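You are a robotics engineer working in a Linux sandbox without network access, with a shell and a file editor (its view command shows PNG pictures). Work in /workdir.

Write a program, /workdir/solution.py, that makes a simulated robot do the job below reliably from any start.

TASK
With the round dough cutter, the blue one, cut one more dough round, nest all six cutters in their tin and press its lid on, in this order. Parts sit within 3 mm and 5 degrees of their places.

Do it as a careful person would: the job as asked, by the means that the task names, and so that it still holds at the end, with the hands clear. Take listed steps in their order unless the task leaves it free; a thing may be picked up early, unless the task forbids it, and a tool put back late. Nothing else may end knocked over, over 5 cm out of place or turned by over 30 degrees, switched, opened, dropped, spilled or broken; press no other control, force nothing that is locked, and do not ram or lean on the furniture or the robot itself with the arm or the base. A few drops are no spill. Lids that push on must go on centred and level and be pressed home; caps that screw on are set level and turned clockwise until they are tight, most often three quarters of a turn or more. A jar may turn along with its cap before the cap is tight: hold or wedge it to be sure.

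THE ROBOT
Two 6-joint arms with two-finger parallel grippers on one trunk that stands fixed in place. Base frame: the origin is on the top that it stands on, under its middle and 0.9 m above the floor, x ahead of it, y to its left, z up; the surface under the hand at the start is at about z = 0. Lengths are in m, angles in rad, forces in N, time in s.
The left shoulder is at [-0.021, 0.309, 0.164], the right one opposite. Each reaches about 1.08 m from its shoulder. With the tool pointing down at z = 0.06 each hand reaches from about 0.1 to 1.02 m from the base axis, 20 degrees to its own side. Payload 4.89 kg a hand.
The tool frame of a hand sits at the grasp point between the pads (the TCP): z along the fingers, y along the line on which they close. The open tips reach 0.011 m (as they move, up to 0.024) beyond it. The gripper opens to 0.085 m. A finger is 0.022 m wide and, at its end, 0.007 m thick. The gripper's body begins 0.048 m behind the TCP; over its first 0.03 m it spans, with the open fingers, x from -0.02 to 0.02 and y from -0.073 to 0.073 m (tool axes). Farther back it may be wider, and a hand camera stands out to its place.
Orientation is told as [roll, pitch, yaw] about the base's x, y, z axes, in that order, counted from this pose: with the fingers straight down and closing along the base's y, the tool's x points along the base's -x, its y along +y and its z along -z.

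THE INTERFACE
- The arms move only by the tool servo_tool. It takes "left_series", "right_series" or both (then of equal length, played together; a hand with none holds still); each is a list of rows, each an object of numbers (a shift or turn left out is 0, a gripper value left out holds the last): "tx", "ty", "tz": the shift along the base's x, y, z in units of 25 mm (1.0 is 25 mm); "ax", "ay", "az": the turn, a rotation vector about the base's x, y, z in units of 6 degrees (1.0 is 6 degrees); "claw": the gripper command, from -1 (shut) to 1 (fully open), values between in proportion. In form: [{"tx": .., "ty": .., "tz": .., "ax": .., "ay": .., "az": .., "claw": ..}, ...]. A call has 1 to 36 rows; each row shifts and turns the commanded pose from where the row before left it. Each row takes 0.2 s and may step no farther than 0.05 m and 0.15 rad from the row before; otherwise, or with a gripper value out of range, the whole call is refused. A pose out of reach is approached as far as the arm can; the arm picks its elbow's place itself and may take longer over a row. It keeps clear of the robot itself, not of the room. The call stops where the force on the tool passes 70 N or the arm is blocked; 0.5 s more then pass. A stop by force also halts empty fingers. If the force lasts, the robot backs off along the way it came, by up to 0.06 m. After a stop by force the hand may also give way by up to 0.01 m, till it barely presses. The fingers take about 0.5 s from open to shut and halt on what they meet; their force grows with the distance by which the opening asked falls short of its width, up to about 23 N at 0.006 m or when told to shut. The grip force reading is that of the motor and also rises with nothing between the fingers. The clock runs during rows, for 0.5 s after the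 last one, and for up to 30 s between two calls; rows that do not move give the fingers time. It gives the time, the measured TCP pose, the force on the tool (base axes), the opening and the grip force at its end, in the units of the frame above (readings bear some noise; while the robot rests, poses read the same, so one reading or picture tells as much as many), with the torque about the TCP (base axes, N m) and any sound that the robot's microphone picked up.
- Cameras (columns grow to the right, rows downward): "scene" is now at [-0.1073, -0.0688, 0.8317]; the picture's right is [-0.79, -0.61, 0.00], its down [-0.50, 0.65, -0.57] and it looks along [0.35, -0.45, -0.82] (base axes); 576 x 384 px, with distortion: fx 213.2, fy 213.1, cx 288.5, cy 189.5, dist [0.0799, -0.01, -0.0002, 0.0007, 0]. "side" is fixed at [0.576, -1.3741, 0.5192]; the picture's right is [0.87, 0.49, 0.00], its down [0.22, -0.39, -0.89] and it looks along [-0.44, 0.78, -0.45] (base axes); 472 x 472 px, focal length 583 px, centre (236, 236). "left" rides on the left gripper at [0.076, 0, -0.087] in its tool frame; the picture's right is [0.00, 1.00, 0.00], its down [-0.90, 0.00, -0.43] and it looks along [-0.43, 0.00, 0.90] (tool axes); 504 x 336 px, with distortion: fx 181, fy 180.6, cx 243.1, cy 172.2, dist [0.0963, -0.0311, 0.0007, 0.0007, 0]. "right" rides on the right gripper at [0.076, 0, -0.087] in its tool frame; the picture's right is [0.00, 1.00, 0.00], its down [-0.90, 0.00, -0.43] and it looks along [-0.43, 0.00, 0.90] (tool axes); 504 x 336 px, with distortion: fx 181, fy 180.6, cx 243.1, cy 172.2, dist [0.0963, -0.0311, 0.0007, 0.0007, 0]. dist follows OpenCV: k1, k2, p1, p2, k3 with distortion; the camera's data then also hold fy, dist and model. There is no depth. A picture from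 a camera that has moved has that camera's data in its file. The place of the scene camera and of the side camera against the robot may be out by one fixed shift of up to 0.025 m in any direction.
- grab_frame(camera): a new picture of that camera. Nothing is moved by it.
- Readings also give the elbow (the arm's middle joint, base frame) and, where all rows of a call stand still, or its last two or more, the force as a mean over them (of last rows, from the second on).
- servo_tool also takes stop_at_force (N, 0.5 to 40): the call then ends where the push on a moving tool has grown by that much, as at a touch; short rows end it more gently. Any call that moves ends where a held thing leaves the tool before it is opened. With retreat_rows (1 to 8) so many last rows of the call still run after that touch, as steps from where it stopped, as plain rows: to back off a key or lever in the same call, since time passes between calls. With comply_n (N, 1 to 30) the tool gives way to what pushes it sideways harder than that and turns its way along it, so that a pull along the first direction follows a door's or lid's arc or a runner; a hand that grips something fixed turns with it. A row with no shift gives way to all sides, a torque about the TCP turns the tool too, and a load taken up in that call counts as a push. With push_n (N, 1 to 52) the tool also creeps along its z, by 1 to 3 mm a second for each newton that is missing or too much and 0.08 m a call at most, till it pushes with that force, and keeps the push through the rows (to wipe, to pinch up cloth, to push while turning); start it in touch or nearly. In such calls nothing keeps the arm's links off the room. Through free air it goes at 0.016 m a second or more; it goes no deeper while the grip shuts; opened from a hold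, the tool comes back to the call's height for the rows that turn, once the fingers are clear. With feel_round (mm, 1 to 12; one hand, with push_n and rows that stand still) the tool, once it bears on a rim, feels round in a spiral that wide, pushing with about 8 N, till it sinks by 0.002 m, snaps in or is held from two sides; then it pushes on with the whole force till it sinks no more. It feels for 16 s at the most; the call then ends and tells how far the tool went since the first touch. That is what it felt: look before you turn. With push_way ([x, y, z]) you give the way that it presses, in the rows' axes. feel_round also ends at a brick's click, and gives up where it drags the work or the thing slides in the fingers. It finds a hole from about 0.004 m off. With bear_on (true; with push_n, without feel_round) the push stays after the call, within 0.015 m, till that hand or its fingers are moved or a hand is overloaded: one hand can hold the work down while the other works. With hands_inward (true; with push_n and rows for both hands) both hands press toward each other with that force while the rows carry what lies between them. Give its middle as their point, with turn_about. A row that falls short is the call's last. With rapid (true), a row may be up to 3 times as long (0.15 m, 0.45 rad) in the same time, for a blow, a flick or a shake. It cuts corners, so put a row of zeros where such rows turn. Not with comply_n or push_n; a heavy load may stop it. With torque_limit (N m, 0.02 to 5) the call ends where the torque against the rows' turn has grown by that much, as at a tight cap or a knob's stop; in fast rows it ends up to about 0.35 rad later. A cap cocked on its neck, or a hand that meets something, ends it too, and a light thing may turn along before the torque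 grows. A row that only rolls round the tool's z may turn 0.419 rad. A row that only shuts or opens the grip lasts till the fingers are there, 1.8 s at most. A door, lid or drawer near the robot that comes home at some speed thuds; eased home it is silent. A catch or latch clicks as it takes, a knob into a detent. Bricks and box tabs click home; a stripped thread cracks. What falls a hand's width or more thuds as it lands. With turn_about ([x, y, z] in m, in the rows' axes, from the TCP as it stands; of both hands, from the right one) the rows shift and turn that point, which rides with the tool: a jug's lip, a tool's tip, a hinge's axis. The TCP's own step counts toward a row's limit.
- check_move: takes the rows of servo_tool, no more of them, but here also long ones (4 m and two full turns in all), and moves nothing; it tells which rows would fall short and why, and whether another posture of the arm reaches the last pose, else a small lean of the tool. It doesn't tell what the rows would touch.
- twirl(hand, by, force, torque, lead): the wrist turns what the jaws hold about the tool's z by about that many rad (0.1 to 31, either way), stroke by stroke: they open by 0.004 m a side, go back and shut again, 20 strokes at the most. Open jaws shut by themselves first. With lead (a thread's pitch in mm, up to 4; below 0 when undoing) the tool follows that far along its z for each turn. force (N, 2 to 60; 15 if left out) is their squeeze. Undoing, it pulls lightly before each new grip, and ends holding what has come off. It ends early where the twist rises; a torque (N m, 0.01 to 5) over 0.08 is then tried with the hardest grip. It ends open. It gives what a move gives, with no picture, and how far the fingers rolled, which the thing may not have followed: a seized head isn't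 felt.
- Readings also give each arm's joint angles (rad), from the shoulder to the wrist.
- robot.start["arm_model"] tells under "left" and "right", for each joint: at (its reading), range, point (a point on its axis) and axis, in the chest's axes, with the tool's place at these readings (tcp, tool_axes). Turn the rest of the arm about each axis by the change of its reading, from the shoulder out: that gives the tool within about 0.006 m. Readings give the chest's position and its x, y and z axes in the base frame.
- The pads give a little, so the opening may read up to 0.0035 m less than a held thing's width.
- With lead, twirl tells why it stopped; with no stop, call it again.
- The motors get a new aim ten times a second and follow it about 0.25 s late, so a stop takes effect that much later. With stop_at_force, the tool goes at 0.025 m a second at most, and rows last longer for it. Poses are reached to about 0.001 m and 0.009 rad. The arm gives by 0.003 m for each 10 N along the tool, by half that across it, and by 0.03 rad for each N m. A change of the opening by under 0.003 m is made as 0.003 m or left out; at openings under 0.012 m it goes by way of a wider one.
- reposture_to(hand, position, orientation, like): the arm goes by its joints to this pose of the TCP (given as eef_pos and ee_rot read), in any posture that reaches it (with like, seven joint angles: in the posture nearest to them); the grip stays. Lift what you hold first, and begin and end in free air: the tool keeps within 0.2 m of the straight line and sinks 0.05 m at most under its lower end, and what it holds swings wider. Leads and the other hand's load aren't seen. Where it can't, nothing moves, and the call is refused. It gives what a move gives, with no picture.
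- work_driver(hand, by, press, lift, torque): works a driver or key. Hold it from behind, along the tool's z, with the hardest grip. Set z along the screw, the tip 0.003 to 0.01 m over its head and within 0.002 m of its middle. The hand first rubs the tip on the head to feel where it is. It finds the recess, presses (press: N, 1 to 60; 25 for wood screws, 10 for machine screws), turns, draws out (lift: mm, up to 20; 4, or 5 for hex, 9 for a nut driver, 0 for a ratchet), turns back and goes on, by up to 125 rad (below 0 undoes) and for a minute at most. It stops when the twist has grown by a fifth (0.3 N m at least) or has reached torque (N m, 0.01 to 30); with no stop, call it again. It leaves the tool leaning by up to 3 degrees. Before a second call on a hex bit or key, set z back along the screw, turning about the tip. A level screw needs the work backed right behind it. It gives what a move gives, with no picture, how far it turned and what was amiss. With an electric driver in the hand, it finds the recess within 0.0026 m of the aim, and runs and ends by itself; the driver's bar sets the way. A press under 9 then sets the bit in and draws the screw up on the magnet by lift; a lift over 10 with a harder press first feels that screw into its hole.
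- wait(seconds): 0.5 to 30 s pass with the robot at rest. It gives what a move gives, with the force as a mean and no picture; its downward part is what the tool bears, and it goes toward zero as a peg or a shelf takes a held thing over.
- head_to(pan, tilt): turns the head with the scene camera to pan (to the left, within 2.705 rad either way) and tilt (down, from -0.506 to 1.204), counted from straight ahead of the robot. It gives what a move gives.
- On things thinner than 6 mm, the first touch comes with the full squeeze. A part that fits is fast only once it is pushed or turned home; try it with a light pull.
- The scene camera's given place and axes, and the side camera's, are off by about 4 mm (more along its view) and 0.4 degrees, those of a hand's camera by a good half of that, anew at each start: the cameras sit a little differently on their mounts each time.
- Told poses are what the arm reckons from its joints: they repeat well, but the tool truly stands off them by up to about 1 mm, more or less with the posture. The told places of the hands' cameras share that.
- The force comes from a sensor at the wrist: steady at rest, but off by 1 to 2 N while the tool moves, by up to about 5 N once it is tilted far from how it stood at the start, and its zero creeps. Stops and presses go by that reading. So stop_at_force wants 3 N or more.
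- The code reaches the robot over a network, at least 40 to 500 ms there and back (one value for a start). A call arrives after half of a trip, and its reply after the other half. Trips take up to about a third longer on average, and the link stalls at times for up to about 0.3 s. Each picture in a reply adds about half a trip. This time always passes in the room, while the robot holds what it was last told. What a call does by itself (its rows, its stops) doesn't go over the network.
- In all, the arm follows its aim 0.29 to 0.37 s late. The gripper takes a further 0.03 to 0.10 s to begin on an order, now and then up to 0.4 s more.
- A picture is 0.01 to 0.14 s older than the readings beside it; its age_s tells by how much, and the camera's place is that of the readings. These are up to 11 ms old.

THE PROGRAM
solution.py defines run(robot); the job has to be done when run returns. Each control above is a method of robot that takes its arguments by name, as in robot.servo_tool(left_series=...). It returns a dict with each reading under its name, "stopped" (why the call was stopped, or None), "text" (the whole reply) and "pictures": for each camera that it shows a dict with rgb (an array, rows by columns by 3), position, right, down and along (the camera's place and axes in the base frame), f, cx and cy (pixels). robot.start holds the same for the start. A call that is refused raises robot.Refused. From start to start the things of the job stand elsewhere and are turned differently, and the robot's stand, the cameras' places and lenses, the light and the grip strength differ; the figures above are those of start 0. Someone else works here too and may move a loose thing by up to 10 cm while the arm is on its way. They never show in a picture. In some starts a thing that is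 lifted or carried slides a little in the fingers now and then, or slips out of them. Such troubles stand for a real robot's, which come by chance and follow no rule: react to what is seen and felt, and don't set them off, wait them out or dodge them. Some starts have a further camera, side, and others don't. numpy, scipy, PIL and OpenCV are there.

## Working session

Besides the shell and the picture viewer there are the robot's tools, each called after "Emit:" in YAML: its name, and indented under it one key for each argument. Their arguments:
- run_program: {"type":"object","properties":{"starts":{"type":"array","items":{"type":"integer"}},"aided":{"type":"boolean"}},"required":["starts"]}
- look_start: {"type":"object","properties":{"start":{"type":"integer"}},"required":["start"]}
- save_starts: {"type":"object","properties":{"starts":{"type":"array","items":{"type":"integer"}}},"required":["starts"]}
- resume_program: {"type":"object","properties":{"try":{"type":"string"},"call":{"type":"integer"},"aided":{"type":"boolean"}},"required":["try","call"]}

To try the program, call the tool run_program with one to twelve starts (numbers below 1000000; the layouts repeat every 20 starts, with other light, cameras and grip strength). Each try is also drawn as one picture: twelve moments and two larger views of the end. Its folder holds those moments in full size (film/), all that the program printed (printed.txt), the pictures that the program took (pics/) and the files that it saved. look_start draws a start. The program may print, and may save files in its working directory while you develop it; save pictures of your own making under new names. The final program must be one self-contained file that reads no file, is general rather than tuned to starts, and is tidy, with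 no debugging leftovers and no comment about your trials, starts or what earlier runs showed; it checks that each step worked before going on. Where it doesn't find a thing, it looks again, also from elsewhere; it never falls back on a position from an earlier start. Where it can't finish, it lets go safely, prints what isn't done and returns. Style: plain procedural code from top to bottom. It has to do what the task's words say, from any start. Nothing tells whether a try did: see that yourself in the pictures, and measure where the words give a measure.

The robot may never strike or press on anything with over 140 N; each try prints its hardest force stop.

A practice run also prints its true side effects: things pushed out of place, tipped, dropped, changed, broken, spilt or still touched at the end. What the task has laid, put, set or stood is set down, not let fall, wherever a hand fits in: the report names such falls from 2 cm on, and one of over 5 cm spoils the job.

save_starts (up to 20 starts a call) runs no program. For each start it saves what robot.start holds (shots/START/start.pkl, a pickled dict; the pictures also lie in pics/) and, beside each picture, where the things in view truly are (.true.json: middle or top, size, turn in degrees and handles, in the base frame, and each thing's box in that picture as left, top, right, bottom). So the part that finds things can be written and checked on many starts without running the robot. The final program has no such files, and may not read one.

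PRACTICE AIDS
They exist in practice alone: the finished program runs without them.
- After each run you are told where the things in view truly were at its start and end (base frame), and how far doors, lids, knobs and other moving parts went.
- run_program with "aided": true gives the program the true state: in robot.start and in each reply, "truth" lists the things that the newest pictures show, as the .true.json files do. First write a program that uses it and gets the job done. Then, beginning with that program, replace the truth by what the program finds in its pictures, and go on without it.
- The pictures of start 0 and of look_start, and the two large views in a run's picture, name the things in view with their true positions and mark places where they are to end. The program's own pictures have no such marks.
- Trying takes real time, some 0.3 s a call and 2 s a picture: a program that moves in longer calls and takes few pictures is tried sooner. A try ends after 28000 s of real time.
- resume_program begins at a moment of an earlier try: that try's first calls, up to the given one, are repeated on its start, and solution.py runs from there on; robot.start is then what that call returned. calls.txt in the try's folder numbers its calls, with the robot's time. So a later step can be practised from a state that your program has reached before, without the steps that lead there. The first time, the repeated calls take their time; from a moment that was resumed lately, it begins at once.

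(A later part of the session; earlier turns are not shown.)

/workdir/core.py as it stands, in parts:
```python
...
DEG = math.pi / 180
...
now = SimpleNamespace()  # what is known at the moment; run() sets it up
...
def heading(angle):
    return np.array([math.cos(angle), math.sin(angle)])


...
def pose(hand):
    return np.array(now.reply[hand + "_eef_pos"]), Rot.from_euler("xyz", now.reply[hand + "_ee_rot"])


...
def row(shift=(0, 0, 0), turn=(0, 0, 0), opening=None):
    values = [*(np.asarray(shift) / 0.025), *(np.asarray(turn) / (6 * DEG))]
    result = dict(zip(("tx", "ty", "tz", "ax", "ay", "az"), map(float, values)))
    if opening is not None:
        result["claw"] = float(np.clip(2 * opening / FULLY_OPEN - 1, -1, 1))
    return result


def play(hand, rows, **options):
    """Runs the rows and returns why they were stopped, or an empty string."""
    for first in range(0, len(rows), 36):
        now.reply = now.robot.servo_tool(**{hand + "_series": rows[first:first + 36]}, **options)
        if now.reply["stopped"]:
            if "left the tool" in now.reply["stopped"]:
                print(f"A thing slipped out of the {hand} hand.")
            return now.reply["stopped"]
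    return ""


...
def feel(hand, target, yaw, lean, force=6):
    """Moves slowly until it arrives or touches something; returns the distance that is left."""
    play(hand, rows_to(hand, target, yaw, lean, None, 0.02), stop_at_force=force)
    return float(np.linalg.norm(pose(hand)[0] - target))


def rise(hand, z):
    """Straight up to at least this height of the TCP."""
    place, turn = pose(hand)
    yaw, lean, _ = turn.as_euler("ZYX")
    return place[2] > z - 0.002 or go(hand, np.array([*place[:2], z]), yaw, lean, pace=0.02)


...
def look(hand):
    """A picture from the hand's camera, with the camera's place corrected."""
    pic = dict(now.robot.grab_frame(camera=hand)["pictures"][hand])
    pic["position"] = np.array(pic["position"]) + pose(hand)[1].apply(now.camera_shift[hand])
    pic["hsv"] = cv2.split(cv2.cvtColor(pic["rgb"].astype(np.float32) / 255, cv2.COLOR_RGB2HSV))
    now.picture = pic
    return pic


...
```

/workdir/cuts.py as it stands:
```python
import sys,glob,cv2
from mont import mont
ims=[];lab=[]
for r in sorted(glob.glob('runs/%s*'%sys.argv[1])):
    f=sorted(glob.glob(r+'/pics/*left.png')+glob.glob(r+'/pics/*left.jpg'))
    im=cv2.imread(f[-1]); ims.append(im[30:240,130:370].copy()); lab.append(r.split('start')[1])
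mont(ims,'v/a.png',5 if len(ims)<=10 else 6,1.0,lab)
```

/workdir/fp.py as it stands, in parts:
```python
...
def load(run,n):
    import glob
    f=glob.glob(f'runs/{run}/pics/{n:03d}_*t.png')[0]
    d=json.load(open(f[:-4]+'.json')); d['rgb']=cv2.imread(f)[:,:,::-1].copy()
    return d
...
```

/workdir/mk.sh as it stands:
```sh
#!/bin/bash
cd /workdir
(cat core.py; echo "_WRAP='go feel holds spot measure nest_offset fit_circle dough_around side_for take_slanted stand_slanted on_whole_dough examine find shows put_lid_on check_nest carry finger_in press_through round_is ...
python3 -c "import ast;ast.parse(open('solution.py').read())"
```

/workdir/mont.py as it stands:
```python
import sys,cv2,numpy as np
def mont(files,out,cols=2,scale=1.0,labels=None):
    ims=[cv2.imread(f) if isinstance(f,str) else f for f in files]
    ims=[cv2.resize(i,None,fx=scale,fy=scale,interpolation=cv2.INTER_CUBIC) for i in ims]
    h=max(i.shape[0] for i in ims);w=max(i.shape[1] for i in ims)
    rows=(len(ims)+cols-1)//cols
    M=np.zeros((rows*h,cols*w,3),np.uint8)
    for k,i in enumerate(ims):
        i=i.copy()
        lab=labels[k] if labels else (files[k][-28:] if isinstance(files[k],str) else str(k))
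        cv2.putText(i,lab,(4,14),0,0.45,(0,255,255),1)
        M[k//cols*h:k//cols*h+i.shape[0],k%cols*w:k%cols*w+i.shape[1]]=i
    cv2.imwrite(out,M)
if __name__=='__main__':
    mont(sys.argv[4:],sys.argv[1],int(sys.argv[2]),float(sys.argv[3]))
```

View /workdir/v/a.png

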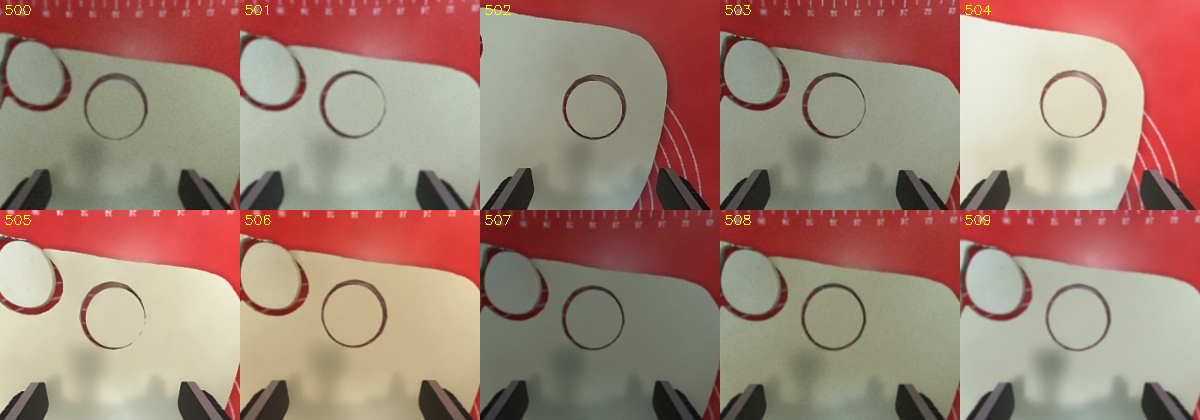

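Emit:
run_program:
  starts: [510,511,512,513,514,515,516,517,518,519]

```text
start 510: the program ran to its end; ended at 332 s after 191 calls; force stops 0; side effects: none; picture: runs/072_start510/film.png
truly, at the start (base frame, m): round dough cutter middle [0.302, -0.232, 0.025], turned -83.0 degrees; dough sheet middle [0.389, -0.266, 0.004]; cutter tin middle [0.182, -0.683, 0.022], turned -88.0 degrees; giant dough cutter middle [-0.012, -0.727, 0.017], turned 80.0 degrees; wide dough cutter middle [0.162, -0.815, 0.017], turned -90.0 degrees; large dough cutter middle [0.271, -0.867, 0.017], turned -39.0 degrees; small dough cutter middle [0.286, -0.761, 0.017], turned -62.0 degrees; tiny dough cutter middle [0.35, -0.681, 0.017], turned 23.0 degrees; cutter tin lid middle [0.016, -0.992, 0.019], turned -175.0 degrees; serving plate middle [0.45, -0.83, 0.01], turned -90.0 degrees; silicone baking mat middle [0.45, -0.25, 0.0], its own corners [[0.199, 0.1, 0.0], [0.198, -0.6, 0.0], [0.701, -0.6, 0.0], [0.702, 0.1, 0.0]], 99% lying open; mug middle [0.51, -0.985, 0.048], turned -150.0 degrees; rolling pin middle [0.43, 0.19, 0.028], turned 2.0 degrees; kitchen scale middle [0.32, -1.07, 0.009], turned -90.0 degrees; kitchen scale tare button middle [0.234, -1.125, 0.019], slid to -0.0 (shut 0.0, open 0.002); measuring jug middle [0.64, -0.815, 0.073], turned -120.0 degrees
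truly, at the end (base frame, m): round dough cutter middle [0.181, -0.684, 0.021], turned -162.0 degrees; dough sheet middle [0.389, -0.266, 0.005]; cutter tin middle [0.183, -0.684, 0.022], turned -88.0 degrees; giant dough cutter middle [0.183, -0.683, 0.021], turned 118.0 degrees; wide dough cutter middle [0.182, -0.684, 0.021], turned -79.0 degrees; large dough cutter middle [0.183, -0.684, 0.021], turned -40.0 degrees; small dough cutter middle [0.182, -0.684, 0.021], turned -71.0 degrees; tiny dough cutter middle [0.182, -0.684, 0.021], turned 0.0 degrees; cutter tin lid middle [0.183, -0.684, 0.053], turned -152.0 degrees; rolling pin middle [0.43, 0.19, 0.028], turned 2.0 degrees; serving plate middle [0.45, -0.83, 0.01], turned -90.0 degrees; dough round middle [0.284, -0.364, 0.005]; dough scrap middle [0.252, -0.345, 0.004]; dough round middle [0.274, -0.304, 0.006]
truly, parts that move: kitchen scale tare button slides from 0 (shut) to 2 (open) mm: -0 at the start, -0 to -0 on the way, -0 at the end
Done: a round is cut, the six cutters are nested and the lid is on.

start 511: the program ran to its end; ended at 283 s after 178 calls; force stops 0; side effects: none; picture: runs/072_start511/film.png
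truly, at the start (base frame, m): round dough cutter middle [0.302, -0.232, 0.025], turned -83.0 degrees; dough sheet middle [0.389, -0.266, 0.004]; cutter tin middle [0.188, -0.675, 0.022], turned -90.0 degrees; giant dough cutter middle [0.035, -0.784, 0.017], turned -79.0 degrees; wide dough cutter middle [0.162, -0.815, 0.017], turned -90.0 degrees; large dough cutter middle [0.282, -0.816, 0.017], turned 121.0 degrees; small dough cutter middle [0.309, -0.703, 0.017], turned -179.0 degrees; tiny dough cutter middle [0.345, -0.634, 0.017], turned 3.0 degrees; cutter tin lid middle [0.096, -1.07, 0.019], turned -43.0 degrees; silicone baking mat middle [0.45, -0.25, 0.0], its own corners [[0.199, 0.1, 0.0], [0.198, -0.6, 0.0], [0.701, -0.6, 0.0], [0.702, 0.1, 0.0]], 99% lying open; mug middle [0.51, -0.985, 0.048], turned -150.0 degrees; serving plate middle [0.45, -0.83, 0.01], turned -90.0 degrees; kitchen scale middle [0.32, -1.07, 0.009], turned -90.0 degrees; oil dish middle [0.79, 0.04, 0.023], turned -90.0 degrees; kitchen scale tare button middle [0.234, -1.125, 0.019], slid to -0.0 (shut 0.0, open 0.002); rolling pin middle [0.43, 0.19, 0.028], turned 2.0 degrees
truly, at the end (base frame, m): round dough cutter middle [0.189, -0.676, 0.021], turned -160.0 degrees; dough sheet middle [0.381, -0.269, 0.005]; cutter tin middle [0.188, -0.675, 0.022], turned -90.0 degrees; giant dough cutter middle [0.188, -0.676, 0.021], turned -47.0 degrees; wide dough cutter middle [0.187, -0.676, 0.021], turned -79.0 degrees; large dough cutter middle [0.187, -0.676, 0.021], turned 122.0 degrees; small dough cutter middle [0.188, -0.675, 0.021], turned 167.0 degrees; tiny dough cutter middle [0.188, -0.675, 0.021], turned -24.0 degrees; cutter tin lid middle [0.188, -0.675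, 0.053], turned -20.0 degrees; rolling pin middle [0.43, 0.19, 0.028], turned 2.0 degrees; serving plate middle [0.45, -0.83, 0.01], turned -90.0 degrees; dough round middle [0.279, -0.369, 0.005]; dough scrap middle [0.247, -0.351, 0.004]; dough round middle [0.266, -0.311, 0.006]; artificial mandarin plant middle [0.567, -0.517, 0.119], turned -39.0 degrees
truly, parts that move: kitchen scale tare button slides from 0 (shut) to 2 (open) mm: -0 at the start, -0 to -0 on the way, -0 at the end
Done: a round is cut, the six cutters are nested and the lid is on.

start 512: the program ran to its end; ended at 301 s after 188 calls; force stops 0; side effects: none; picture: runs/072_start512/film.png
truly, at the start (base frame, m): round dough cutter middle [0.302, -0.182, 0.025], turned -83.0 degrees; dough sheet middle [0.389, -0.216, 0.004]; cutter tin middle [0.184, -0.627, 0.022], turned -87.0 degrees; giant dough cutter middle [0.024, -0.712, 0.017], turned 156.0 degrees; wide dough cutter middle [0.173, -0.764, 0.017], turned -91.0 degrees; large dough cutter middle [0.171, -0.874, 0.017], turned -178.0 degrees; small dough cutter middle [0.312, -0.653, 0.017], turned -92.0 degrees; tiny dough cutter middle [0.279, -0.811, 0.017], turned 171.0 degrees; cutter tin lid middle [0.008, -0.928, 0.019], turned 30.0 degrees; kitchen scale middle [0.32, -1.02, 0.009], turned -90.0 degrees; mug middle [0.51, -0.935, 0.048], turned -150.0 degrees; serving plate middle [0.45, -0.78, 0.01], turned -90.0 degrees; kitchen scale tare button middle [0.234, -1.075, 0.019], slid to -0.0 (shut 0.0, open 0.002); silicone baking mat middle [0.45, -0.2, 0.0], its own corners [[0.199, 0.15, 0.0], [0.198, -0.55, 0.0], [0.701, -0.55, 0.0], [0.702, 0.15, 0.0]], 99% lying open; sponge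 middle [0.515, -1.07, 0.016]; kettle switch middle [0.606, -0.982, 0.038], turned to -0.0 degrees (shut 0.0, open 14.0)
truly, at the end (base frame, m): round dough cutter middle [0.184, -0.628, 0.021], turned -56.0 degrees; dough sheet middle [0.394, -0.212, 0.005]; cutter tin middle [0.183, -0.628, 0.022], turned -87.0 degrees; giant dough cutter middle [0.183, -0.627, 0.021], turned -165.0 degrees; wide dough cutter middle [0.184, -0.627, 0.021], turned -109.0 degrees; large dough cutter middle [0.183, -0.627, 0.021], turned -70.0 degrees; small dough cutter middle [0.184, -0.628, 0.021], turned -19.0 degrees; tiny dough cutter middle [0.184, -0.627, 0.021], turned -97.0 degrees; cutter tin lid middle [0.183, -0.628, 0.053], turned 156.0 degrees; rolling pin middle [0.43, 0.24, 0.028], turned 2.0 degrees; serving plate middle [0.45, -0.78, 0.01], turned -90.0 degrees; dough round middle [0.288, -0.308, 0.005]; dough scrap middle [0.258, -0.288, 0.004]; silicone baking mat middle [0.452, -0.199, 0.0], its own corners [[0.203, 0.147, 0.0], [0.197, -0.542, 0.0], [0.701, -0.55, 0.0], [0.702, 0.15, 0.0]], 99% lying open; dough round middle [0.28, -0.247, 0.005]; artificial mandarin plant middle [0.568, -0.467, 0.119], turned -40.0 degrees
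truly, parts that move: kitchen scale tare button slides from 0 (shut) to 2 (open) mm: -0 at the start, -0 to -0 on the way, -0 at the end; kettle switch turns from 0 (shut) to 14 (open) degrees: -0 at the start, -0 to -0 on the way, -0 at the end; pan cupboard door turns from 0 (shut) to 108 (open) degrees: 0 at the start, 0 to 0 on the way, 0 at the end
Done: a round is cut, the six cutters are nested and the lid is on.

start 513: the program ran to its end; ended at 303 s after 191 calls; force stops 0; side effects: none; picture: runs/072_start513/film.png
truly, at the start (base frame, m): round dough cutter middle [0.302, -0.132, 0.025], turned -83.0 degrees; dough sheet middle [0.389, -0.166, 0.004]; cutter tin middle [0.19, -0.589, 0.022], turned -92.0 degrees; giant dough cutter middle [0.016, -0.633, 0.017], turned 125.0 degrees; wide dough cutter middle [0.162, -0.715, 0.017], turned -90.0 degrees; large dough cutter middle [0.277, -0.749, 0.017], turned -20.0 degrees; small dough cutter middle [0.353, -0.586, 0.017], turned 76.0 degrees; tiny dough cutter middle [0.163, -0.858, 0.017], turned -52.0 degrees; cutter tin lid middle [0.008, -0.914, 0.019], turned 177.0 degrees; silicone baking mat middle [0.45, -0.15, 0.0], its own corners [[0.199, 0.2, 0.0], [0.199, -0.5, 0.0], [0.702, -0.5, 0.0], [0.702, 0.2, 0.0]], 99% lying open; kitchen scale middle [0.32, -0.97, 0.009], turned -90.0 degrees; mug middle [0.51, -0.885, 0.048], turned -150.0 degrees; kitchen scale tare button middle [0.234, -1.025, 0.019], slid to -0.0 (shut 0.0, open 0.002); serving plate middle [0.45, -0.73, 0.01], turned -90.0 degrees; kettle lid middle [0.715, -0.917, 0.215], turned to -0.0 degrees (shut 0.0, open 82.0); sponge middle [0.515, -1.02, 0.016]
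truly, at the end (base frame, m): round dough cutter middle [0.19, -0.591, 0.021], turned -58.0 degrees; dough sheet middle [0.389, -0.166, 0.005]; cutter tin middle [0.191, -0.591, 0.022], turned -92.0 degrees; giant dough cutter middle [0.191, -0.592, 0.021], turned 174.0 degrees; wide dough cutter middle [0.191, -0.591, 0.021], turned -102.0 degrees; large dough cutter middle [0.191, -0.591, 0.021], turned 74.0 degrees; small dough cutter middle [0.19, -0.591, 0.021], turned 143.0 degrees; tiny dough cutter middle [0.191, -0.593, 0.021], turned 62.0 degrees; cutter tin lid middle [0.191, -0.591, 0.053], turned -50.0 degrees; serving plate middle [0.45, -0.73, 0.01], turned -90.0 degrees; rolling pin middle [0.43, 0.29, 0.028], turned 2.0 degrees; silicone baking mat middle [0.45, -0.15, 0.0], its own corners [[0.199, 0.2, 0.0], [0.199, -0.5, 0.0], [0.702, -0.5, 0.0], [0.702, 0.2, 0.0]], 99% lying open; dough round middle [0.284, -0.264, 0.005]; dough scrap middle [0.252, -0.245, 0.004]; dough round middle [0.274, -0.204, 0.006]; kitchen scale middle [0.32, -0.97, 0.009], turned -90.0 degrees
truly, parts that move: kitchen scale tare button slides from 0 (shut) to 2 (open) mm: -0 at the start, -0 to -0 on the way, -0 at the end; kettle lid turns from 0 (shut) to 82 (open) degrees: -0 at the start, -0 to -0 on the way, -0 at the end; pan cupboard door turns from 0 (shut) to 108 (open) degrees: 0 at the start, 0 to 0 on the way, 0 at the end
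A thing slipped out of the right hand.
Done: a round is cut, the six cutters are nested and the lid is on.

start 514: the program ran to its end; ended at 295 s after 198 calls; force stops 0; side effects: none; picture: runs/072_start514/film.png
truly, at the start (base frame, m): round dough cutter middle [0.302, -0.282, 0.025], turned -83.0 degrees; dough sheet middle [0.389, -0.316, 0.004]; cutter tin middle [0.188, -0.725, 0.022], turned -90.0 degrees; giant dough cutter middle [0.029, -0.716, 0.017], turned -117.0 degrees; wide dough cutter middle [0.162, -0.865, 0.017], turned -90.0 degrees; large dough cutter middle [0.289, -0.908, 0.017], turned -9.0 degrees; small dough cutter middle [0.294, -0.813, 0.017], turned -58.0 degrees; tiny dough cutter middle [0.3, -0.695, 0.017], turned -66.0 degrees; cutter tin lid middle [0.05, -1.031, 0.019], turned -80.0 degrees; rolling pin middle [0.43, 0.14, 0.028], turned 2.0 degrees; silicone baking mat middle [0.45, -0.3, 0.0], its own corners [[0.199, 0.05, 0.0], [0.198, -0.65, 0.0], [0.701, -0.65, 0.0], [0.702, 0.05, 0.0]], 99% lying open; serving plate middle [0.45, -0.88, 0.01], turned -90.0 degrees; mug middle [0.51, -1.035, 0.048], turned -150.0 degrees; kitchen scale middle [0.32, -1.12, 0.009], turned -90.0 degrees; measuring jug middle [0.64, -0.865, 0.073], turned -120.0 degrees; dough round middle [0.274, -0.354, 0.006]
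truly, at the end (base frame, m): round dough cutter middle [0.188, -0.728, 0.021], turned -162.0 degrees; dough sheet middle [0.389, -0.316, 0.005]; cutter tin middle [0.187, -0.728, 0.022], turned -90.0 degrees; giant dough cutter middle [0.187, -0.729, 0.021], turned -89.0 degrees; wide dough cutter middle [0.188, -0.729, 0.021], turned -81.0 degrees; large dough cutter middle [0.187, -0.728, 0.021], turned -15.0 degrees; small dough cutter middle [0.188, -0.728, 0.021], turned -66.0 degrees; tiny dough cutter middle [0.187, -0.729, 0.021], turned -84.0 degrees; cutter tin lid middle [0.187, -0.728, 0.053], turned -59.0 degrees; rolling pin middle [0.43, 0.14, 0.028], turned 2.0 degrees; serving plate middle [0.45, -0.88, 0.01], turned -90.0 degrees; dough round middle [0.284, -0.414, 0.005]; dough scrap middle [0.252, -0.395, 0.004]; dough round middle [0.274, -0.354, 0.006]; artificial mandarin plant middle [0.568, -0.568, 0.119], turned -40.0 degrees
truly, parts that move: kitchen scale tare button slides from 0 (shut) to 2 (open) mm: -0 at the start, -0 to -0 on the way, -0 at the end; pan cupboard door turns from 0 (shut) to 108 (open) degrees: 0 at the start, 0 to 0 on the way, 0 at the end
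A thing slipped out of the right hand.
Done: a round is cut, the six cutters are nested and the lid is on.

start 515: the program ran to its end; ended at 310 s after 206 calls; force stops 0; side effects: none; picture: runs/072_start515/film.png
truly, at the start (base frame, m): round dough cutter middle [0.281, -0.374, 0.018], turned -163.0 degrees; dough sheet middle [0.389, -0.166, 0.004]; cutter tin middle [0.192, -0.582, 0.022], turned -87.0 degrees; giant dough cutter middle [0.004, -0.654, 0.017], turned -160.0 degrees; wide dough cutter middle [0.167, -0.718, 0.017], turned -97.0 degrees; large dough cutter middle [0.289, -0.777, 0.017], turned 88.0 degrees; small dough cutter middle [0.306, -0.595, 0.017], turned -5.0 degrees; tiny dough cutter middle [0.365, -0.578, 0.017], turned -169.0 degrees; cutter tin lid middle [0.045, -0.893, 0.019], turned 133.0 degrees; kitchen scale tare button middle [0.234, -1.025, 0.019], slid to -0.0 (shut 0.0, open 0.002); kitchen scale middle [0.32, -0.97, 0.009], turned -90.0 degrees; silicone baking mat middle [0.45, -0.15, 0.0], its own corners [[0.199, 0.2, 0.0], [0.198, -0.5, 0.0], [0.701, -0.5, 0.0], [0.702, 0.2, 0.0]], 99% lying open; dough round middle [0.274, -0.204, 0.006]; dough scrap middle [0.252, -0.245, 0.004]; dough round middle [0.284, -0.264, 0.005]; mug middle [0.51, -0.885, 0.048], turned -150.0 degrees
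truly, at the end (base frame, m): round dough cutter middle [0.192, -0.583, 0.021], turned -148.0 degrees; dough sheet middle [0.386, -0.166, 0.005]; cutter tin middle [0.192, -0.583, 0.022], turned -88.0 degrees; giant dough cutter middle [0.193, -0.584, 0.021], turned -109.0 degrees; wide dough cutter middle [0.193, -0.584, 0.021], turned -77.0 degrees; large dough cutter middle [0.191, -0.583, 0.021], turned -177.0 degrees; small dough cutter middle [0.192, -0.583, 0.021], turned 99.0 degrees; tiny dough cutter middle [0.193, -0.584, 0.021], turned -73.0 degrees; cutter tin lid middle [0.192, -0.583, 0.053], turned -97.0 degrees; serving plate middle [0.45, -0.73, 0.01], turned -90.0 degrees; rolling pin middle [0.43, 0.29, 0.028], turned 2.0 degrees; dough round middle [0.283, -0.264, 0.005]; silicone baking mat middle [0.448, -0.15, 0.0], its own corners [[0.196, 0.199, 0.0], [0.198, -0.5, 0.0], [0.701, -0.499, 0.0], [0.699, 0.198, 0.0]], 100% lying open; dough scrap middle [0.252, -0.246, 0.004]; dough round middle [0.272, -0.205, 0.006]; artificial mandarin plant middle [0.568, -0.417, 0.119], turned -40.0 degrees
truly, parts that move: kitchen scale tare button slides from 0 (shut) to 2 (open) mm: -0 at the start, -0 to -0 on the way, -0 at the end; pan cupboard door turns from 0 (shut) to 108 (open) degrees: 0 at the start, 0 to 0 on the way, 0 at the end
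Done: a round is cut, the six cutters are nested and the lid is on.

start 516: the program ran to its end; ended at 277 s after 191 calls; force stops 0; side effects: none; picture: runs/072_start516/film.png
truly, at the start (base frame, m): round dough cutter middle [0.306, -0.23, 0.025], turned -87.0 degrees; dough sheet middle [0.389, -0.266, 0.004]; cutter tin middle [0.188, -0.675, 0.022], turned -90.0 degrees; giant dough cutter middle [0.021, -0.757, 0.017], turned 53.0 degrees; wide dough cutter middle [0.162, -0.815, 0.017], turned -90.0 degrees; large dough cutter middle [0.28, -0.897, 0.017], turned 176.0 degrees; small dough cutter middle [0.278, -0.745, 0.017], turned -80.0 degrees; tiny dough cutter middle [0.291, -0.649, 0.017], turned 127.0 degrees; cutter tin lid middle [0.091, -0.983, 0.019], turned -65.0 degrees; serving plate middle [0.45, -0.83, 0.01], turned -90.0 degrees; mug middle [0.51, -0.985, 0.048], turned -150.0 degrees; kitchen scale middle [0.32, -1.07, 0.009], turned -90.0 degrees; kitchen scale tare button middle [0.234, -1.125, 0.019], slid to -0.0 (shut 0.0, open 0.002); measuring jug middle [0.64, -0.815, 0.073], turned -120.0 degrees; kettle switch middle [0.606, -1.032, 0.038], turned to -0.0 degrees (shut 0.0, open 14.0); rolling pin middle [0.43, 0.19, 0.028], turned 2.0 degrees
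truly, at the end (base frame, m): round dough cutter middle [0.187, -0.676, 0.021], turned -163.0 degrees; dough sheet middle [0.389, -0.266, 0.005]; cutter tin middle [0.188, -0.676, 0.022], turned -90.0 degrees; giant dough cutter middle [0.188, -0.677, 0.021], turned 86.0 degrees; wide dough cutter middle [0.188, -0.677, 0.021], turned -80.0 degrees; large dough cutter middle [0.189, -0.676, 0.021], turned 178.0 degrees; small dough cutter middle [0.187, -0.677, 0.021], turned -57.0 degrees; tiny dough cutter middle [0.189, -0.676, 0.021], turned 109.0 degrees; cutter tin lid middle [0.188, -0.676, 0.053], turned -42.0 degrees; rolling pin middle [0.43, 0.19, 0.028], turned 2.0 degrees; serving plate middle [0.45, -0.83, 0.01], turned -90.0 degrees; dough round middle [0.284, -0.364, 0.005]; dough scrap middle [0.252, -0.345, 0.004]; dough round middle [0.274, -0.304, 0.006]; artificial mandarin plant middle [0.569, -0.517, 0.119], turned -40.0 degrees
truly, parts that move: kitchen scale tare button slides from 0 (shut) to 2 (open) mm: -0 at the start, -0 to -0 on the way, -0 at the end; kettle switch turns from 0 (shut) to 14 (open) degrees: -0 at the start, -0 to -0 on the way, -0 at the end
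Done: a round is cut, the six cutters are nested and the lid is on.

start 517: the program ran to its end; ended at 317 s after 181 calls; force stops 0; side effects: none; picture: runs/072_start517/film.png
truly, at the start (base frame, m): round dough cutter middle [0.302, -0.232, 0.025], turned -83.0 degrees; dough sheet middle [0.389, -0.266, 0.004]; cutter tin middle [0.184, -0.673, 0.022], turned -91.0 degrees; giant dough cutter middle [0.018, -0.776, 0.017], turned -68.0 degrees; wide dough cutter middle [0.175, -0.851, 0.017], turned -72.0 degrees; large dough cutter middle [0.289, -0.921, 0.017], turned 1.0 degrees; small dough cutter middle [0.294, -0.79, 0.017], turned -68.0 degrees; tiny dough cutter middle [0.308, -0.636, 0.017], turned 122.0 degrees; cutter tin lid middle [0.104, -1.014, 0.019], turned -174.0 degrees; silicone baking mat middle [0.45, -0.25, 0.0], its own corners [[0.199, 0.1, 0.0], [0.199, -0.6, 0.0], [0.702, -0.6, 0.0], [0.702, 0.1, 0.0]], 99% lying open; serving plate middle [0.45, -0.83, 0.01], turned -90.0 degrees; mug middle [0.51, -0.985, 0.048], turned -150.0 degrees; rolling pin middle [0.43, 0.19, 0.028], turned 2.0 degrees; kitchen scale middle [0.32, -1.07, 0.009], turned -90.0 degrees; dough round middle [0.274, -0.304, 0.006]; kettle lid middle [0.715, -1.017, 0.215], turned to -0.0 degrees (shut 0.0, open 82.0)
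truly, at the end (base frame, m): round dough cutter middle [0.185, -0.675, 0.021], turned -161.0 degrees; dough sheet middle [0.389, -0.266, 0.005]; cutter tin middle [0.184, -0.676, 0.022], turned -91.0 degrees; giant dough cutter middle [0.185, -0.676, 0.021], turned -41.0 degrees; wide dough cutter middle [0.184, -0.675, 0.021], turned -62.0 degrees; large dough cutter middle [0.184, -0.676, 0.021], turned 3.0 degrees; small dough cutter middle [0.184, -0.676, 0.021], turned -74.0 degrees; tiny dough cutter middle [0.185, -0.676, 0.021], turned 99.0 degrees; cutter tin lid middle [0.184, -0.676, 0.053], turned -152.0 degrees; rolling pin middle [0.43, 0.19, 0.028], turned 2.0 degrees; serving plate middle [0.45, -0.83, 0.01], turned -90.0 degrees; dough round middle [0.284, -0.364, 0.005]; dough scrap middle [0.253, -0.345, 0.004]; dough round middle [0.274, -0.304, 0.006]; artificial mandarin plant middle [0.569, -0.517, 0.119], turned -40.0 degrees
truly, parts that move: kettle lid turns from 0 (shut) to 82 (open) degrees: -0 at the start, -0 to -0 on the way, -0 at the end; kitchen scale tare button slides from 0 (shut) to 2 (open) mm: -0 at the start, -0 to -0 on the way, -0 at the end
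Done: a round is cut, the six cutters are nested and the lid is on.

start 518: the program ran to its end; ended at 300 s after 199 calls; force stops 0; side effects: none; picture: runs/072_start518/film.png
truly, at the start (base frame, m): round dough cutter middle [0.216, -0.239, 0.018], turned 2.0 degrees; dough sheet middle [0.389, -0.266, 0.004]; cutter tin middle [0.188, -0.675, 0.022], turned -90.0 degrees; giant dough cutter middle [0.001, -0.66, 0.017], turned -75.0 degrees; wide dough cutter middle [0.162, -0.815, 0.017], turned -90.0 degrees; large dough cutter middle [0.275, -0.886, 0.017], turned -32.0 degrees; small dough cutter middle [0.256, -0.769, 0.017], turned -63.0 degrees; tiny dough cutter middle [0.336, -0.642, 0.017], turned 127.0 degrees; cutter tin lid middle [0.022, -0.93, 0.019], turned -102.0 degrees; rolling pin middle [0.43, 0.19, 0.028], turned 2.0 degrees; serving plate middle [0.45, -0.83, 0.01], turned -90.0 degrees; mug middle [0.51, -0.985, 0.048], turned -150.0 degrees; kitchen scale middle [0.32, -1.07, 0.009], turned -90.0 degrees; silicone baking mat middle [0.45, -0.25, 0.0], its own corners [[0.199, 0.1, 0.0], [0.198, -0.6, 0.0], [0.701, -0.6, 0.0], [0.702, 0.1, 0.0]], 99% lying open; measuring jug middle [0.64, -0.815, 0.073], turned -120.0 degrees; kitchen scale tare button middle [0.234, -1.125, 0.019], slid to -0.0 (shut 0.0, open 0.002)
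truly, at the end (base frame, m): round dough cutter middle [0.188, -0.676, 0.021], turned -55.0 degrees; dough sheet middle [0.39, -0.267, 0.005]; cutter tin middle [0.188, -0.677, 0.022], turned -90.0 degrees; giant dough cutter middle [0.187, -0.675, 0.021], turned -35.0 degrees; wide dough cutter middle [0.187, -0.676, 0.021], turned -79.0 degrees; large dough cutter middle [0.188, -0.675, 0.021], turned -29.0 degrees; small dough cutter middle [0.188, -0.675, 0.021], turned -36.0 degrees; tiny dough cutter middle [0.187, -0.675, 0.021], turned 102.0 degrees; cutter tin lid middle [0.188, -0.677, 0.053], turned -71.0 degrees; rolling pin middle [0.43, 0.19, 0.028], turned 2.0 degrees; serving plate middle [0.45, -0.83, 0.01], turned -90.0 degrees; dough round middle [0.289, -0.367, 0.005]; dough scrap middle [0.259, -0.349, 0.004]; dough round middle [0.277, -0.307, 0.006]; artificial mandarin plant middle [0.568, -0.518, 0.119], turned -40.0 degrees
truly, parts that move: kitchen scale tare button slides from 0 (shut) to 2 (open) mm: -0 at the start, -0 to -0 on the way, -0 at the end; pan cupboard door turns from 0 (shut) to 108 (open) degrees: 0 at the start, 0 to 0 on the way, 0 at the end
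Done: a round is cut, the six cutters are nested and the lid is on.

start 519: the program ran to its end; ended at 271 s after 175 calls; force stops 0; side effects: none; picture: runs/072_start519/film.png
truly, at the start (base frame, m): round dough cutter middle [0.302, -0.232, 0.025], turned -83.0 degrees; dough sheet middle [0.389, -0.266, 0.004]; cutter tin middle [0.188, -0.675, 0.022], turned -90.0 degrees; giant dough cutter middle [-0.017, -0.832, 0.017], turned -4.0 degrees; wide dough cutter middle [0.167, -0.813, 0.017], turned -92.0 degrees; large dough cutter middle [0.275, -0.91, 0.017], turned 178.0 degrees; small dough cutter middle [0.284, -0.739, 0.017], turned -59.0 degrees; tiny dough cutter middle [0.333, -0.637, 0.017], turned -141.0 degrees; cutter tin lid middle [0.108, -0.992, 0.019], turned -72.0 degrees; serving plate middle [0.45, -0.83, 0.01], turned -90.0 degrees; mug middle [0.51, -0.985, 0.048], turned -150.0 degrees; kitchen scale middle [0.32, -1.07, 0.009], turned -90.0 degrees; silicone baking mat middle [0.45, -0.25, 0.0], its own corners [[0.199, 0.1, 0.0], [0.199, -0.6, 0.0], [0.702, -0.6, 0.0], [0.702, 0.1, 0.0]], 99% lying open; measuring jug middle [0.64, -0.815, 0.073], turned -120.0 degrees; kettle lid middle [0.715, -1.017, 0.215], turned to -0.0 degrees (shut 0.0, open 82.0); kitchen scale tare button middle [0.234, -1.125, 0.019], slid to -0.0 (shut 0.0, open 0.002)
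truly, at the end (base frame, m): round dough cutter middle [0.188, -0.676, 0.021], turned -161.0 degrees; dough sheet middle [0.389, -0.266, 0.005]; cutter tin middle [0.188, -0.676, 0.022], turned -90.0 degrees; giant dough cutter middle [0.188, -0.676, 0.021], turned 33.0 degrees; wide dough cutter middle [0.188, -0.676, 0.021], turned -80.0 degrees; large dough cutter middle [0.188, -0.676, 0.021], turned -177.0 degrees; small dough cutter middle [0.188, -0.675, 0.021], turned -38.0 degrees; tiny dough cutter middle [0.188, -0.677, 0.021], turned -165.0 degrees; cutter tin lid middle [0.188, -0.676, 0.053], turned -51.0 degrees; rolling pin middle [0.43, 0.19, 0.028], turned 2.0 degrees; serving plate middle [0.45, -0.83, 0.01], turned -90.0 degrees; dough round middle [0.284, -0.364, 0.005]; dough scrap middle [0.252, -0.345, 0.004]; dough round middle [0.274, -0.304, 0.006]; artificial mandarin plant middle [0.569, -0.517, 0.119], turned -40.0 degrees
truly, parts that move: kettle lid turns from 0 (shut) to 82 (open) degrees: -0 at the start, -0 to -0 on the way, -0 at the end; kitchen scale tare button slides from 0 (shut) to 2 (open) mm: -0 at the start, -0 to -0 on the way, -0 at the end; pan cupboard door turns from 0 (shut) to 108 (open) degrees: 0 at the start, 0 to 0 on the way, 0 at the end
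Done: a round is cut, the six cutters are nested and the lid is on.
```

```bash
cd /workdir; md5sum solution.py core.py runs/072_start519/solution.py; python3 cuts.py 072; grep -c slipped runs/07[12]*/printed.txt | grep -v ":0"; grep -l -i -E "doubt|Stopped" runs/07[12]*/printed.txt; grep -n "#" solution.py | grep -v -- "-----" | cut -c1-170
```

```text
b48d627ba67840e69701742849ea28ad  solution.py
b48d627ba67840e69701742849ea28ad  core.py
b48d627ba67840e69701742849ea28ad  runs/072_start519/solution.py
runs/071_start503/printed.txt:2
runs/071_start505/printed.txt:1
runs/071_start507/printed.txt:1
runs/072_start513/printed.txt:1
runs/072_start514/printed.txt:1
13:BASE = {"left": np.array([0.06, 0.42]), "right": np.array([0.06, -0.42])}  # first joint axes
14:CAMERA_OFFSET = np.array([-0.076, 0, 0.087])  # from the TCP, for a hand that points down
17:HEIGHT = 0.034  # of every cutter: a plain lower half and a narrower, fluted upper half
21:CARRY = 0.06  # height of a carried thing's foot: over the tin's rim even if it slides in the fingers
22:LOW, HIGH = 0.075, 0.29  # heights of the TCP for a close look and for a survey
23:GRID = 0.002  # cell size of plan views
25:# In the order of nesting. hold: height of the fingertips over the foot; held: opening when
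26:# gripped; release: height of the fingertips when it is let go in the tin. The two widest are
27:# pinched by their wall. Only the two smallest leave room for fingers between them and the next.
37:# Places from which a hand camera surveys the part of the counter that its arm reaches.
41:now = SimpleNamespace()  # what is known at the moment; run() sets it up
231:    red, _, blue = cv2.split(pic["rgb"].astype(np.float32))  # on the red mat its thin wall is only pale lilac
290:    if name == "tiny":  # the lid's wooden knob has its size and nearly its colour
341:    brightness = 1.6 if name == "giant" else 0.6  # the tin's wall mirrors the giant's colour
344:    least_step = 0.22 if name in ("small", "round") else 0  # the bare floor can have their hues, but no edge
587:    in_sight = centre + 0.01 * heading(side)  # the part of the round that shows in the cutter's shade
797:    stroke = -offset * (1 + 0.0006 / np.linalg.norm(offset))  # the pads give a little before it follows
827:        if placed:  # it was felt to go in; check_nest looks for it once more
```

View /workdir/v/a.png

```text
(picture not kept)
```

View /workdir/runs/072_start518/film.png

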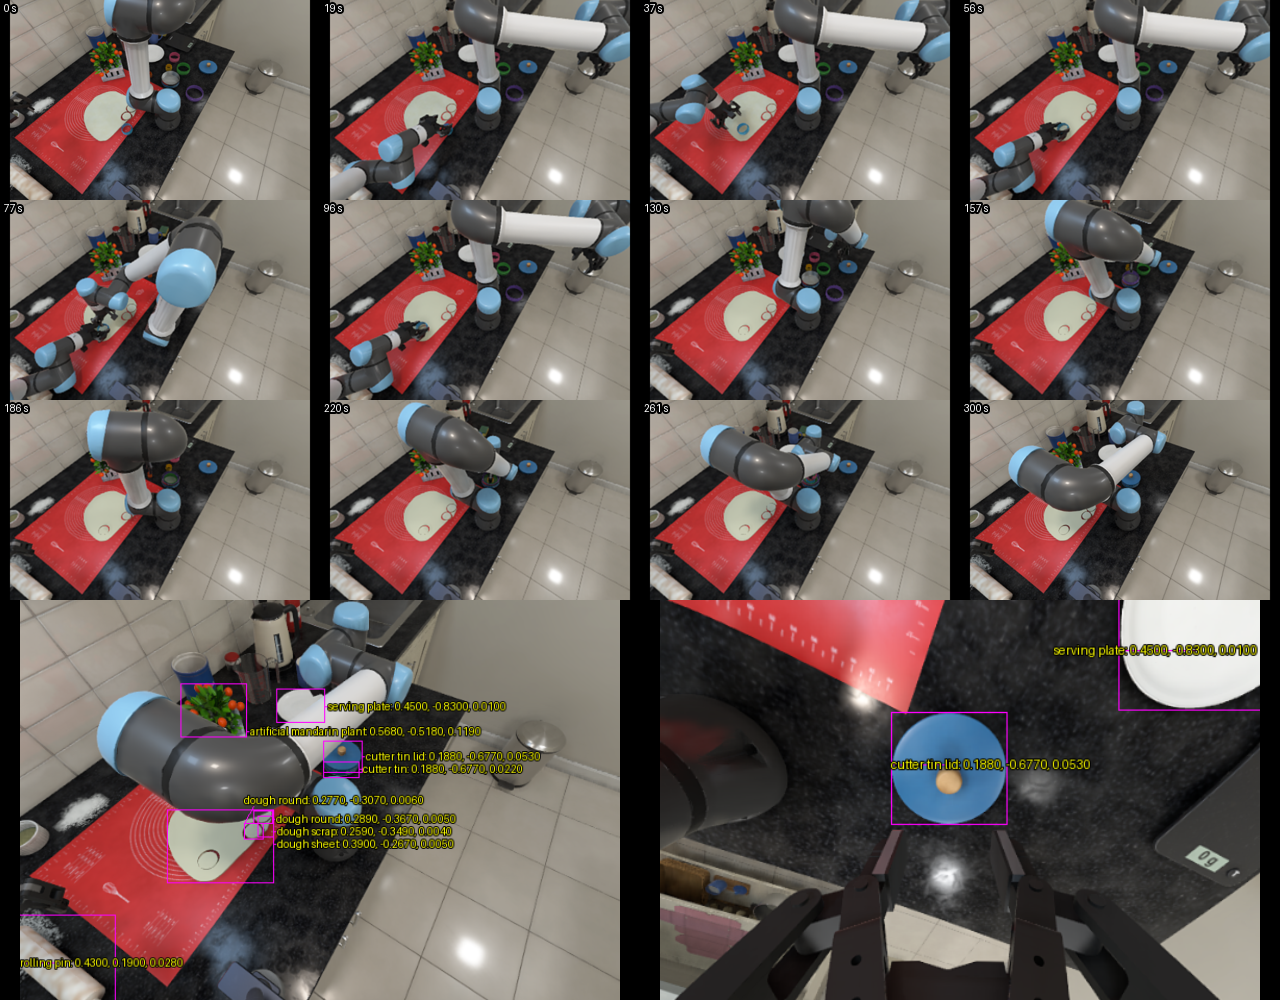

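```bash
cd /workdir; sed -n 1,50p runs/072_start512/calls.txt | tr '\n' ';' | sed 's/servo_tool/s/g; s/grab_frame/G/g'; echo; ls runs/072_start512/pics | grep left.png; python3 - <<'E'
import glob,cv2,numpy as np
f=sorted(glob.glob('runs/072_start512/pics/*left.png'))[-4:]
ims=[cv2.imread(x) for x in f]
cv2.imwrite('v/a.png',np.hstack([cv2.resize(x[40:280,130:370] if k<3 else x[40:200,160:320],(380,380),interpolation=cv2.INTER_CUBIC) for k,x in enumerate(ims)]))
E
```

```text
1 5.2 s s;2 6.1 s s;3 8.6 s s;4 8.7 s G;5 10.4 s s;6 12.6 s s;7 12.7 s G;8 12.8 s G;9 16.3 s s;10 16.4 s G;11 16.5 s G;12 19.9 s s;13 20.0 s G;14 20.2 s G;15 20.3 s check_move;16 21.7 s s;17 25.3 s s;18 26.2 s s;19 26.3 s G;20 29.1 s s;21 31.1 s s;22 35.3 s s;23 43.2 s s;24 44.2 s s;25 46.1 s s;26 48.7 s s;27 51.2 s s;28 52.8 s s;29 53.8 s s;30 53.8 s G;31 55.2 s s;32 57.7 s s;33 63.5 s s;34 65.1 s s;35 66.2 s s;36 66.3 s G;37 67.7 s s;38 68.9 s s;39 71.6 s s;40 79.6 s s;41 79.7 s check_move;42 80.7 s s;43 84.0 s s;44 85.8 s s;45 87.2 s s;46 89.0 s s;47 92.9 s s;48 93.0 s G;49 94.4 s s;50 97.2 s s;
000_left.png
005_left.png
009_left.png
010_left.png
013_left.png
014_left.png
016_left.png
017_left.png
023_left.png
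039_left.png
046_left.png
062_left.png
```

View /workdir/v/a.png

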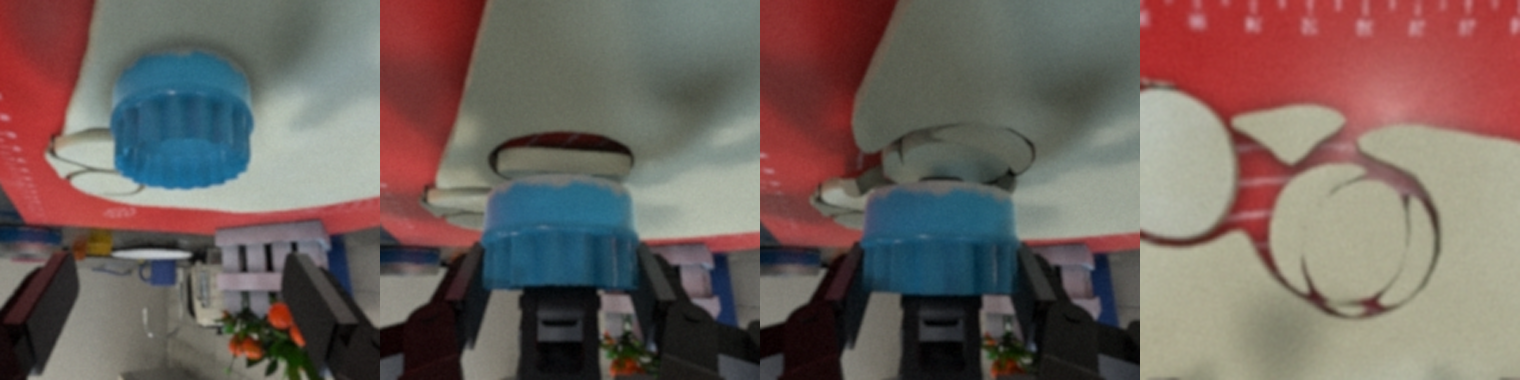

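```bash
cd /workdir; cat > hk.py <<'E'
import glob,re,pickle,cv2,numpy as np
from mont import mont
ims=[];lab=[];n=0
for f in sorted(glob.glob('runs/0[3-7]*/log.txt')):
    L=open(f).read().split('\n'); H=[l for l in L if 'dough_around' in l and '0.0020 0.0110' in l]; n+=len(H)
    bad=[k for k,l in enumerate(H) if float(l.split('->')[1])<=0.97]
    if not bad: continue
    P=pickle.load(open(f[:-7]+'pics.pkl','rb'))
    for k in bad:
        for l in H[k:k+2]:
            p=P[int(re.search(r' p(\d+)\]',l).group(1))-1]
            tz=[t.get('top_z') for t in p['truth'] or [] if t['name']=='dough sheet']
            ims.append(p['pic']['rgb'][70:230,170:330,::-1].copy()); lab.append('%s %s %s'%(f[5:8]+f[14:17],l.split('->')[1][:5],tz))
print(n,len(ims)); mont(ims[:24],'v/a.png',6,1.5,lab[:24])
E
python3 hk.py
```

```text
96 10
```

View /workdir/v/a.png

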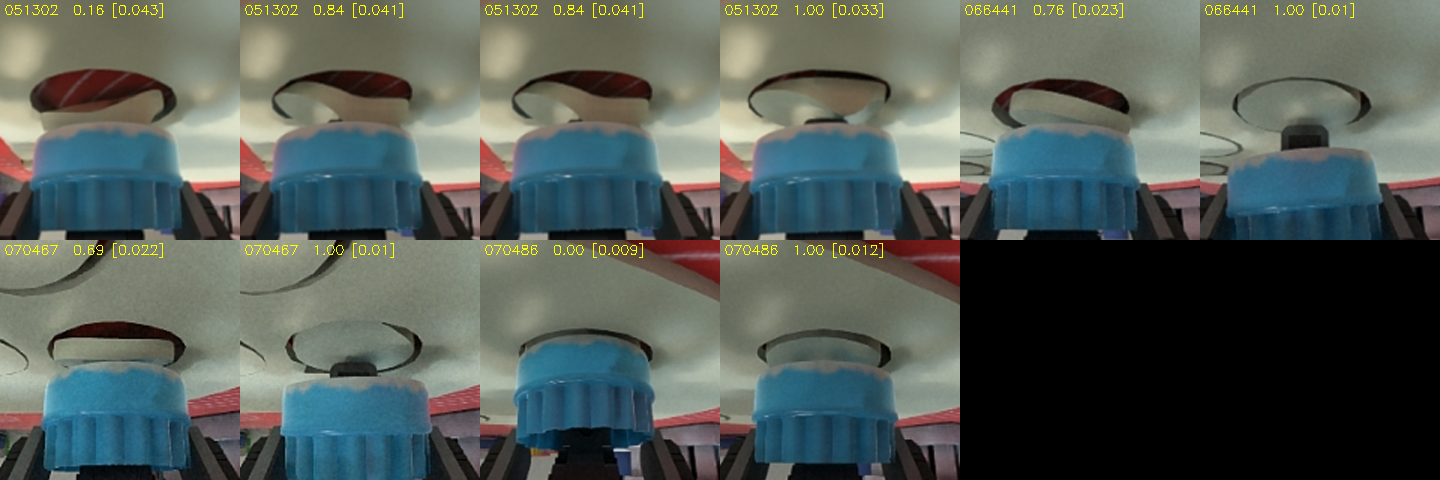

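```bash
cd /workdir; grep -h "0.0020 0.0110" runs/066_start441/log.txt runs/070_start467/log.txt runs/051_start302/log.txt | cut -c1-100; cat > probe.py <<'E'
_out=[]; _ims=[]
def _T(tag):
    r=now.robot.grab_frame(camera='left'); T={t['name']:t for t in r['truth']}
    t=T.get('dough sheet',{}); _out.append('%s z%.0f c%s F%s'%(tag,1e3*t.get('top_z',0),t.get('centre',[0,0])[:2],now.reply['left_force']))
    _ims.append(r['pictures']['left']['rgb'][70:230,170:330,::-1])
def _probe(robot):
    now.robot, now.reply, now.camera_shift = robot, robot.start, {'left': np.zeros(3), 'right': np.zeros(3)}
    play('left',[row()]); _T('wait')
    play('left',[row()]*8); _T('wait2')
    p,t=pose('left'); side=t.as_euler('ZYX')[0]+math.pi
    feel('left',p+[0,0,0.007],side-math.pi,-50*DEG,force=5); _T('up %.0f'%(1e3*(pose('left')[0][2]-p[2])))
    h=0.004*heading(side); a=0.004*heading(side+90*DEG)
    play('left',[row((*-h,0)),row((*h,0)),row((*h,0)),row((*-h,0)),row((*a,0)),row((*-a,0)),row((*-a,0)),row((*a,0))],stop_at_force=6); _T('wiggle')
    rise('right',0.071); _T('out')
    print(' | '.join(_out)); cv2.imwrite('my.png',np.hstack(_ims))
_run=_probe
E
./mk.sh probe.py
```

```text
[60 c34 p9] dough_around [0.374, -0.174] 0.0020 0.0110 -> 0.7639 
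[74 c40 p10] dough_around [0.374, -0.174] 0.0020 0.0110 -> 1.0000 
[53 c29 p9] dough_around [0.2988, -0.2223] 0.0020 0.0110 -> 1.0000 
[114 c61 p15] dough_around [0.3444, -0.1525] 0.0020 0.0110 -> 1.0000 
[174 c92 p21] dough_around [0.4186, -0.1824] 0.0020 0.0110 -> 1.0000 
[233 c123 p27] dough_around [0.379, -0.2574] 0.0020 0.0110 -> 1.0000 
[290 c153 p33] dough_around [0.4491, -0.2558] 0.0020 0.0110 -> 0.6944 
[303 c159 p34] dough_around [0.4491, -0.2558] 0.0020 0.0110 -> 1.0000 
[125 c3 p2] dough_around [0.3227, -0.0642] 0.0020 0.0110 -> 0.1667 
[138 c12 p6] dough_around [0.3227, -0.0642] 0.0020 0.0110 -> 0.8472 
[151 c21 p10] dough_around [0.3227, -0.0642] 0.0020 0.0110 -> 1.0000 
```

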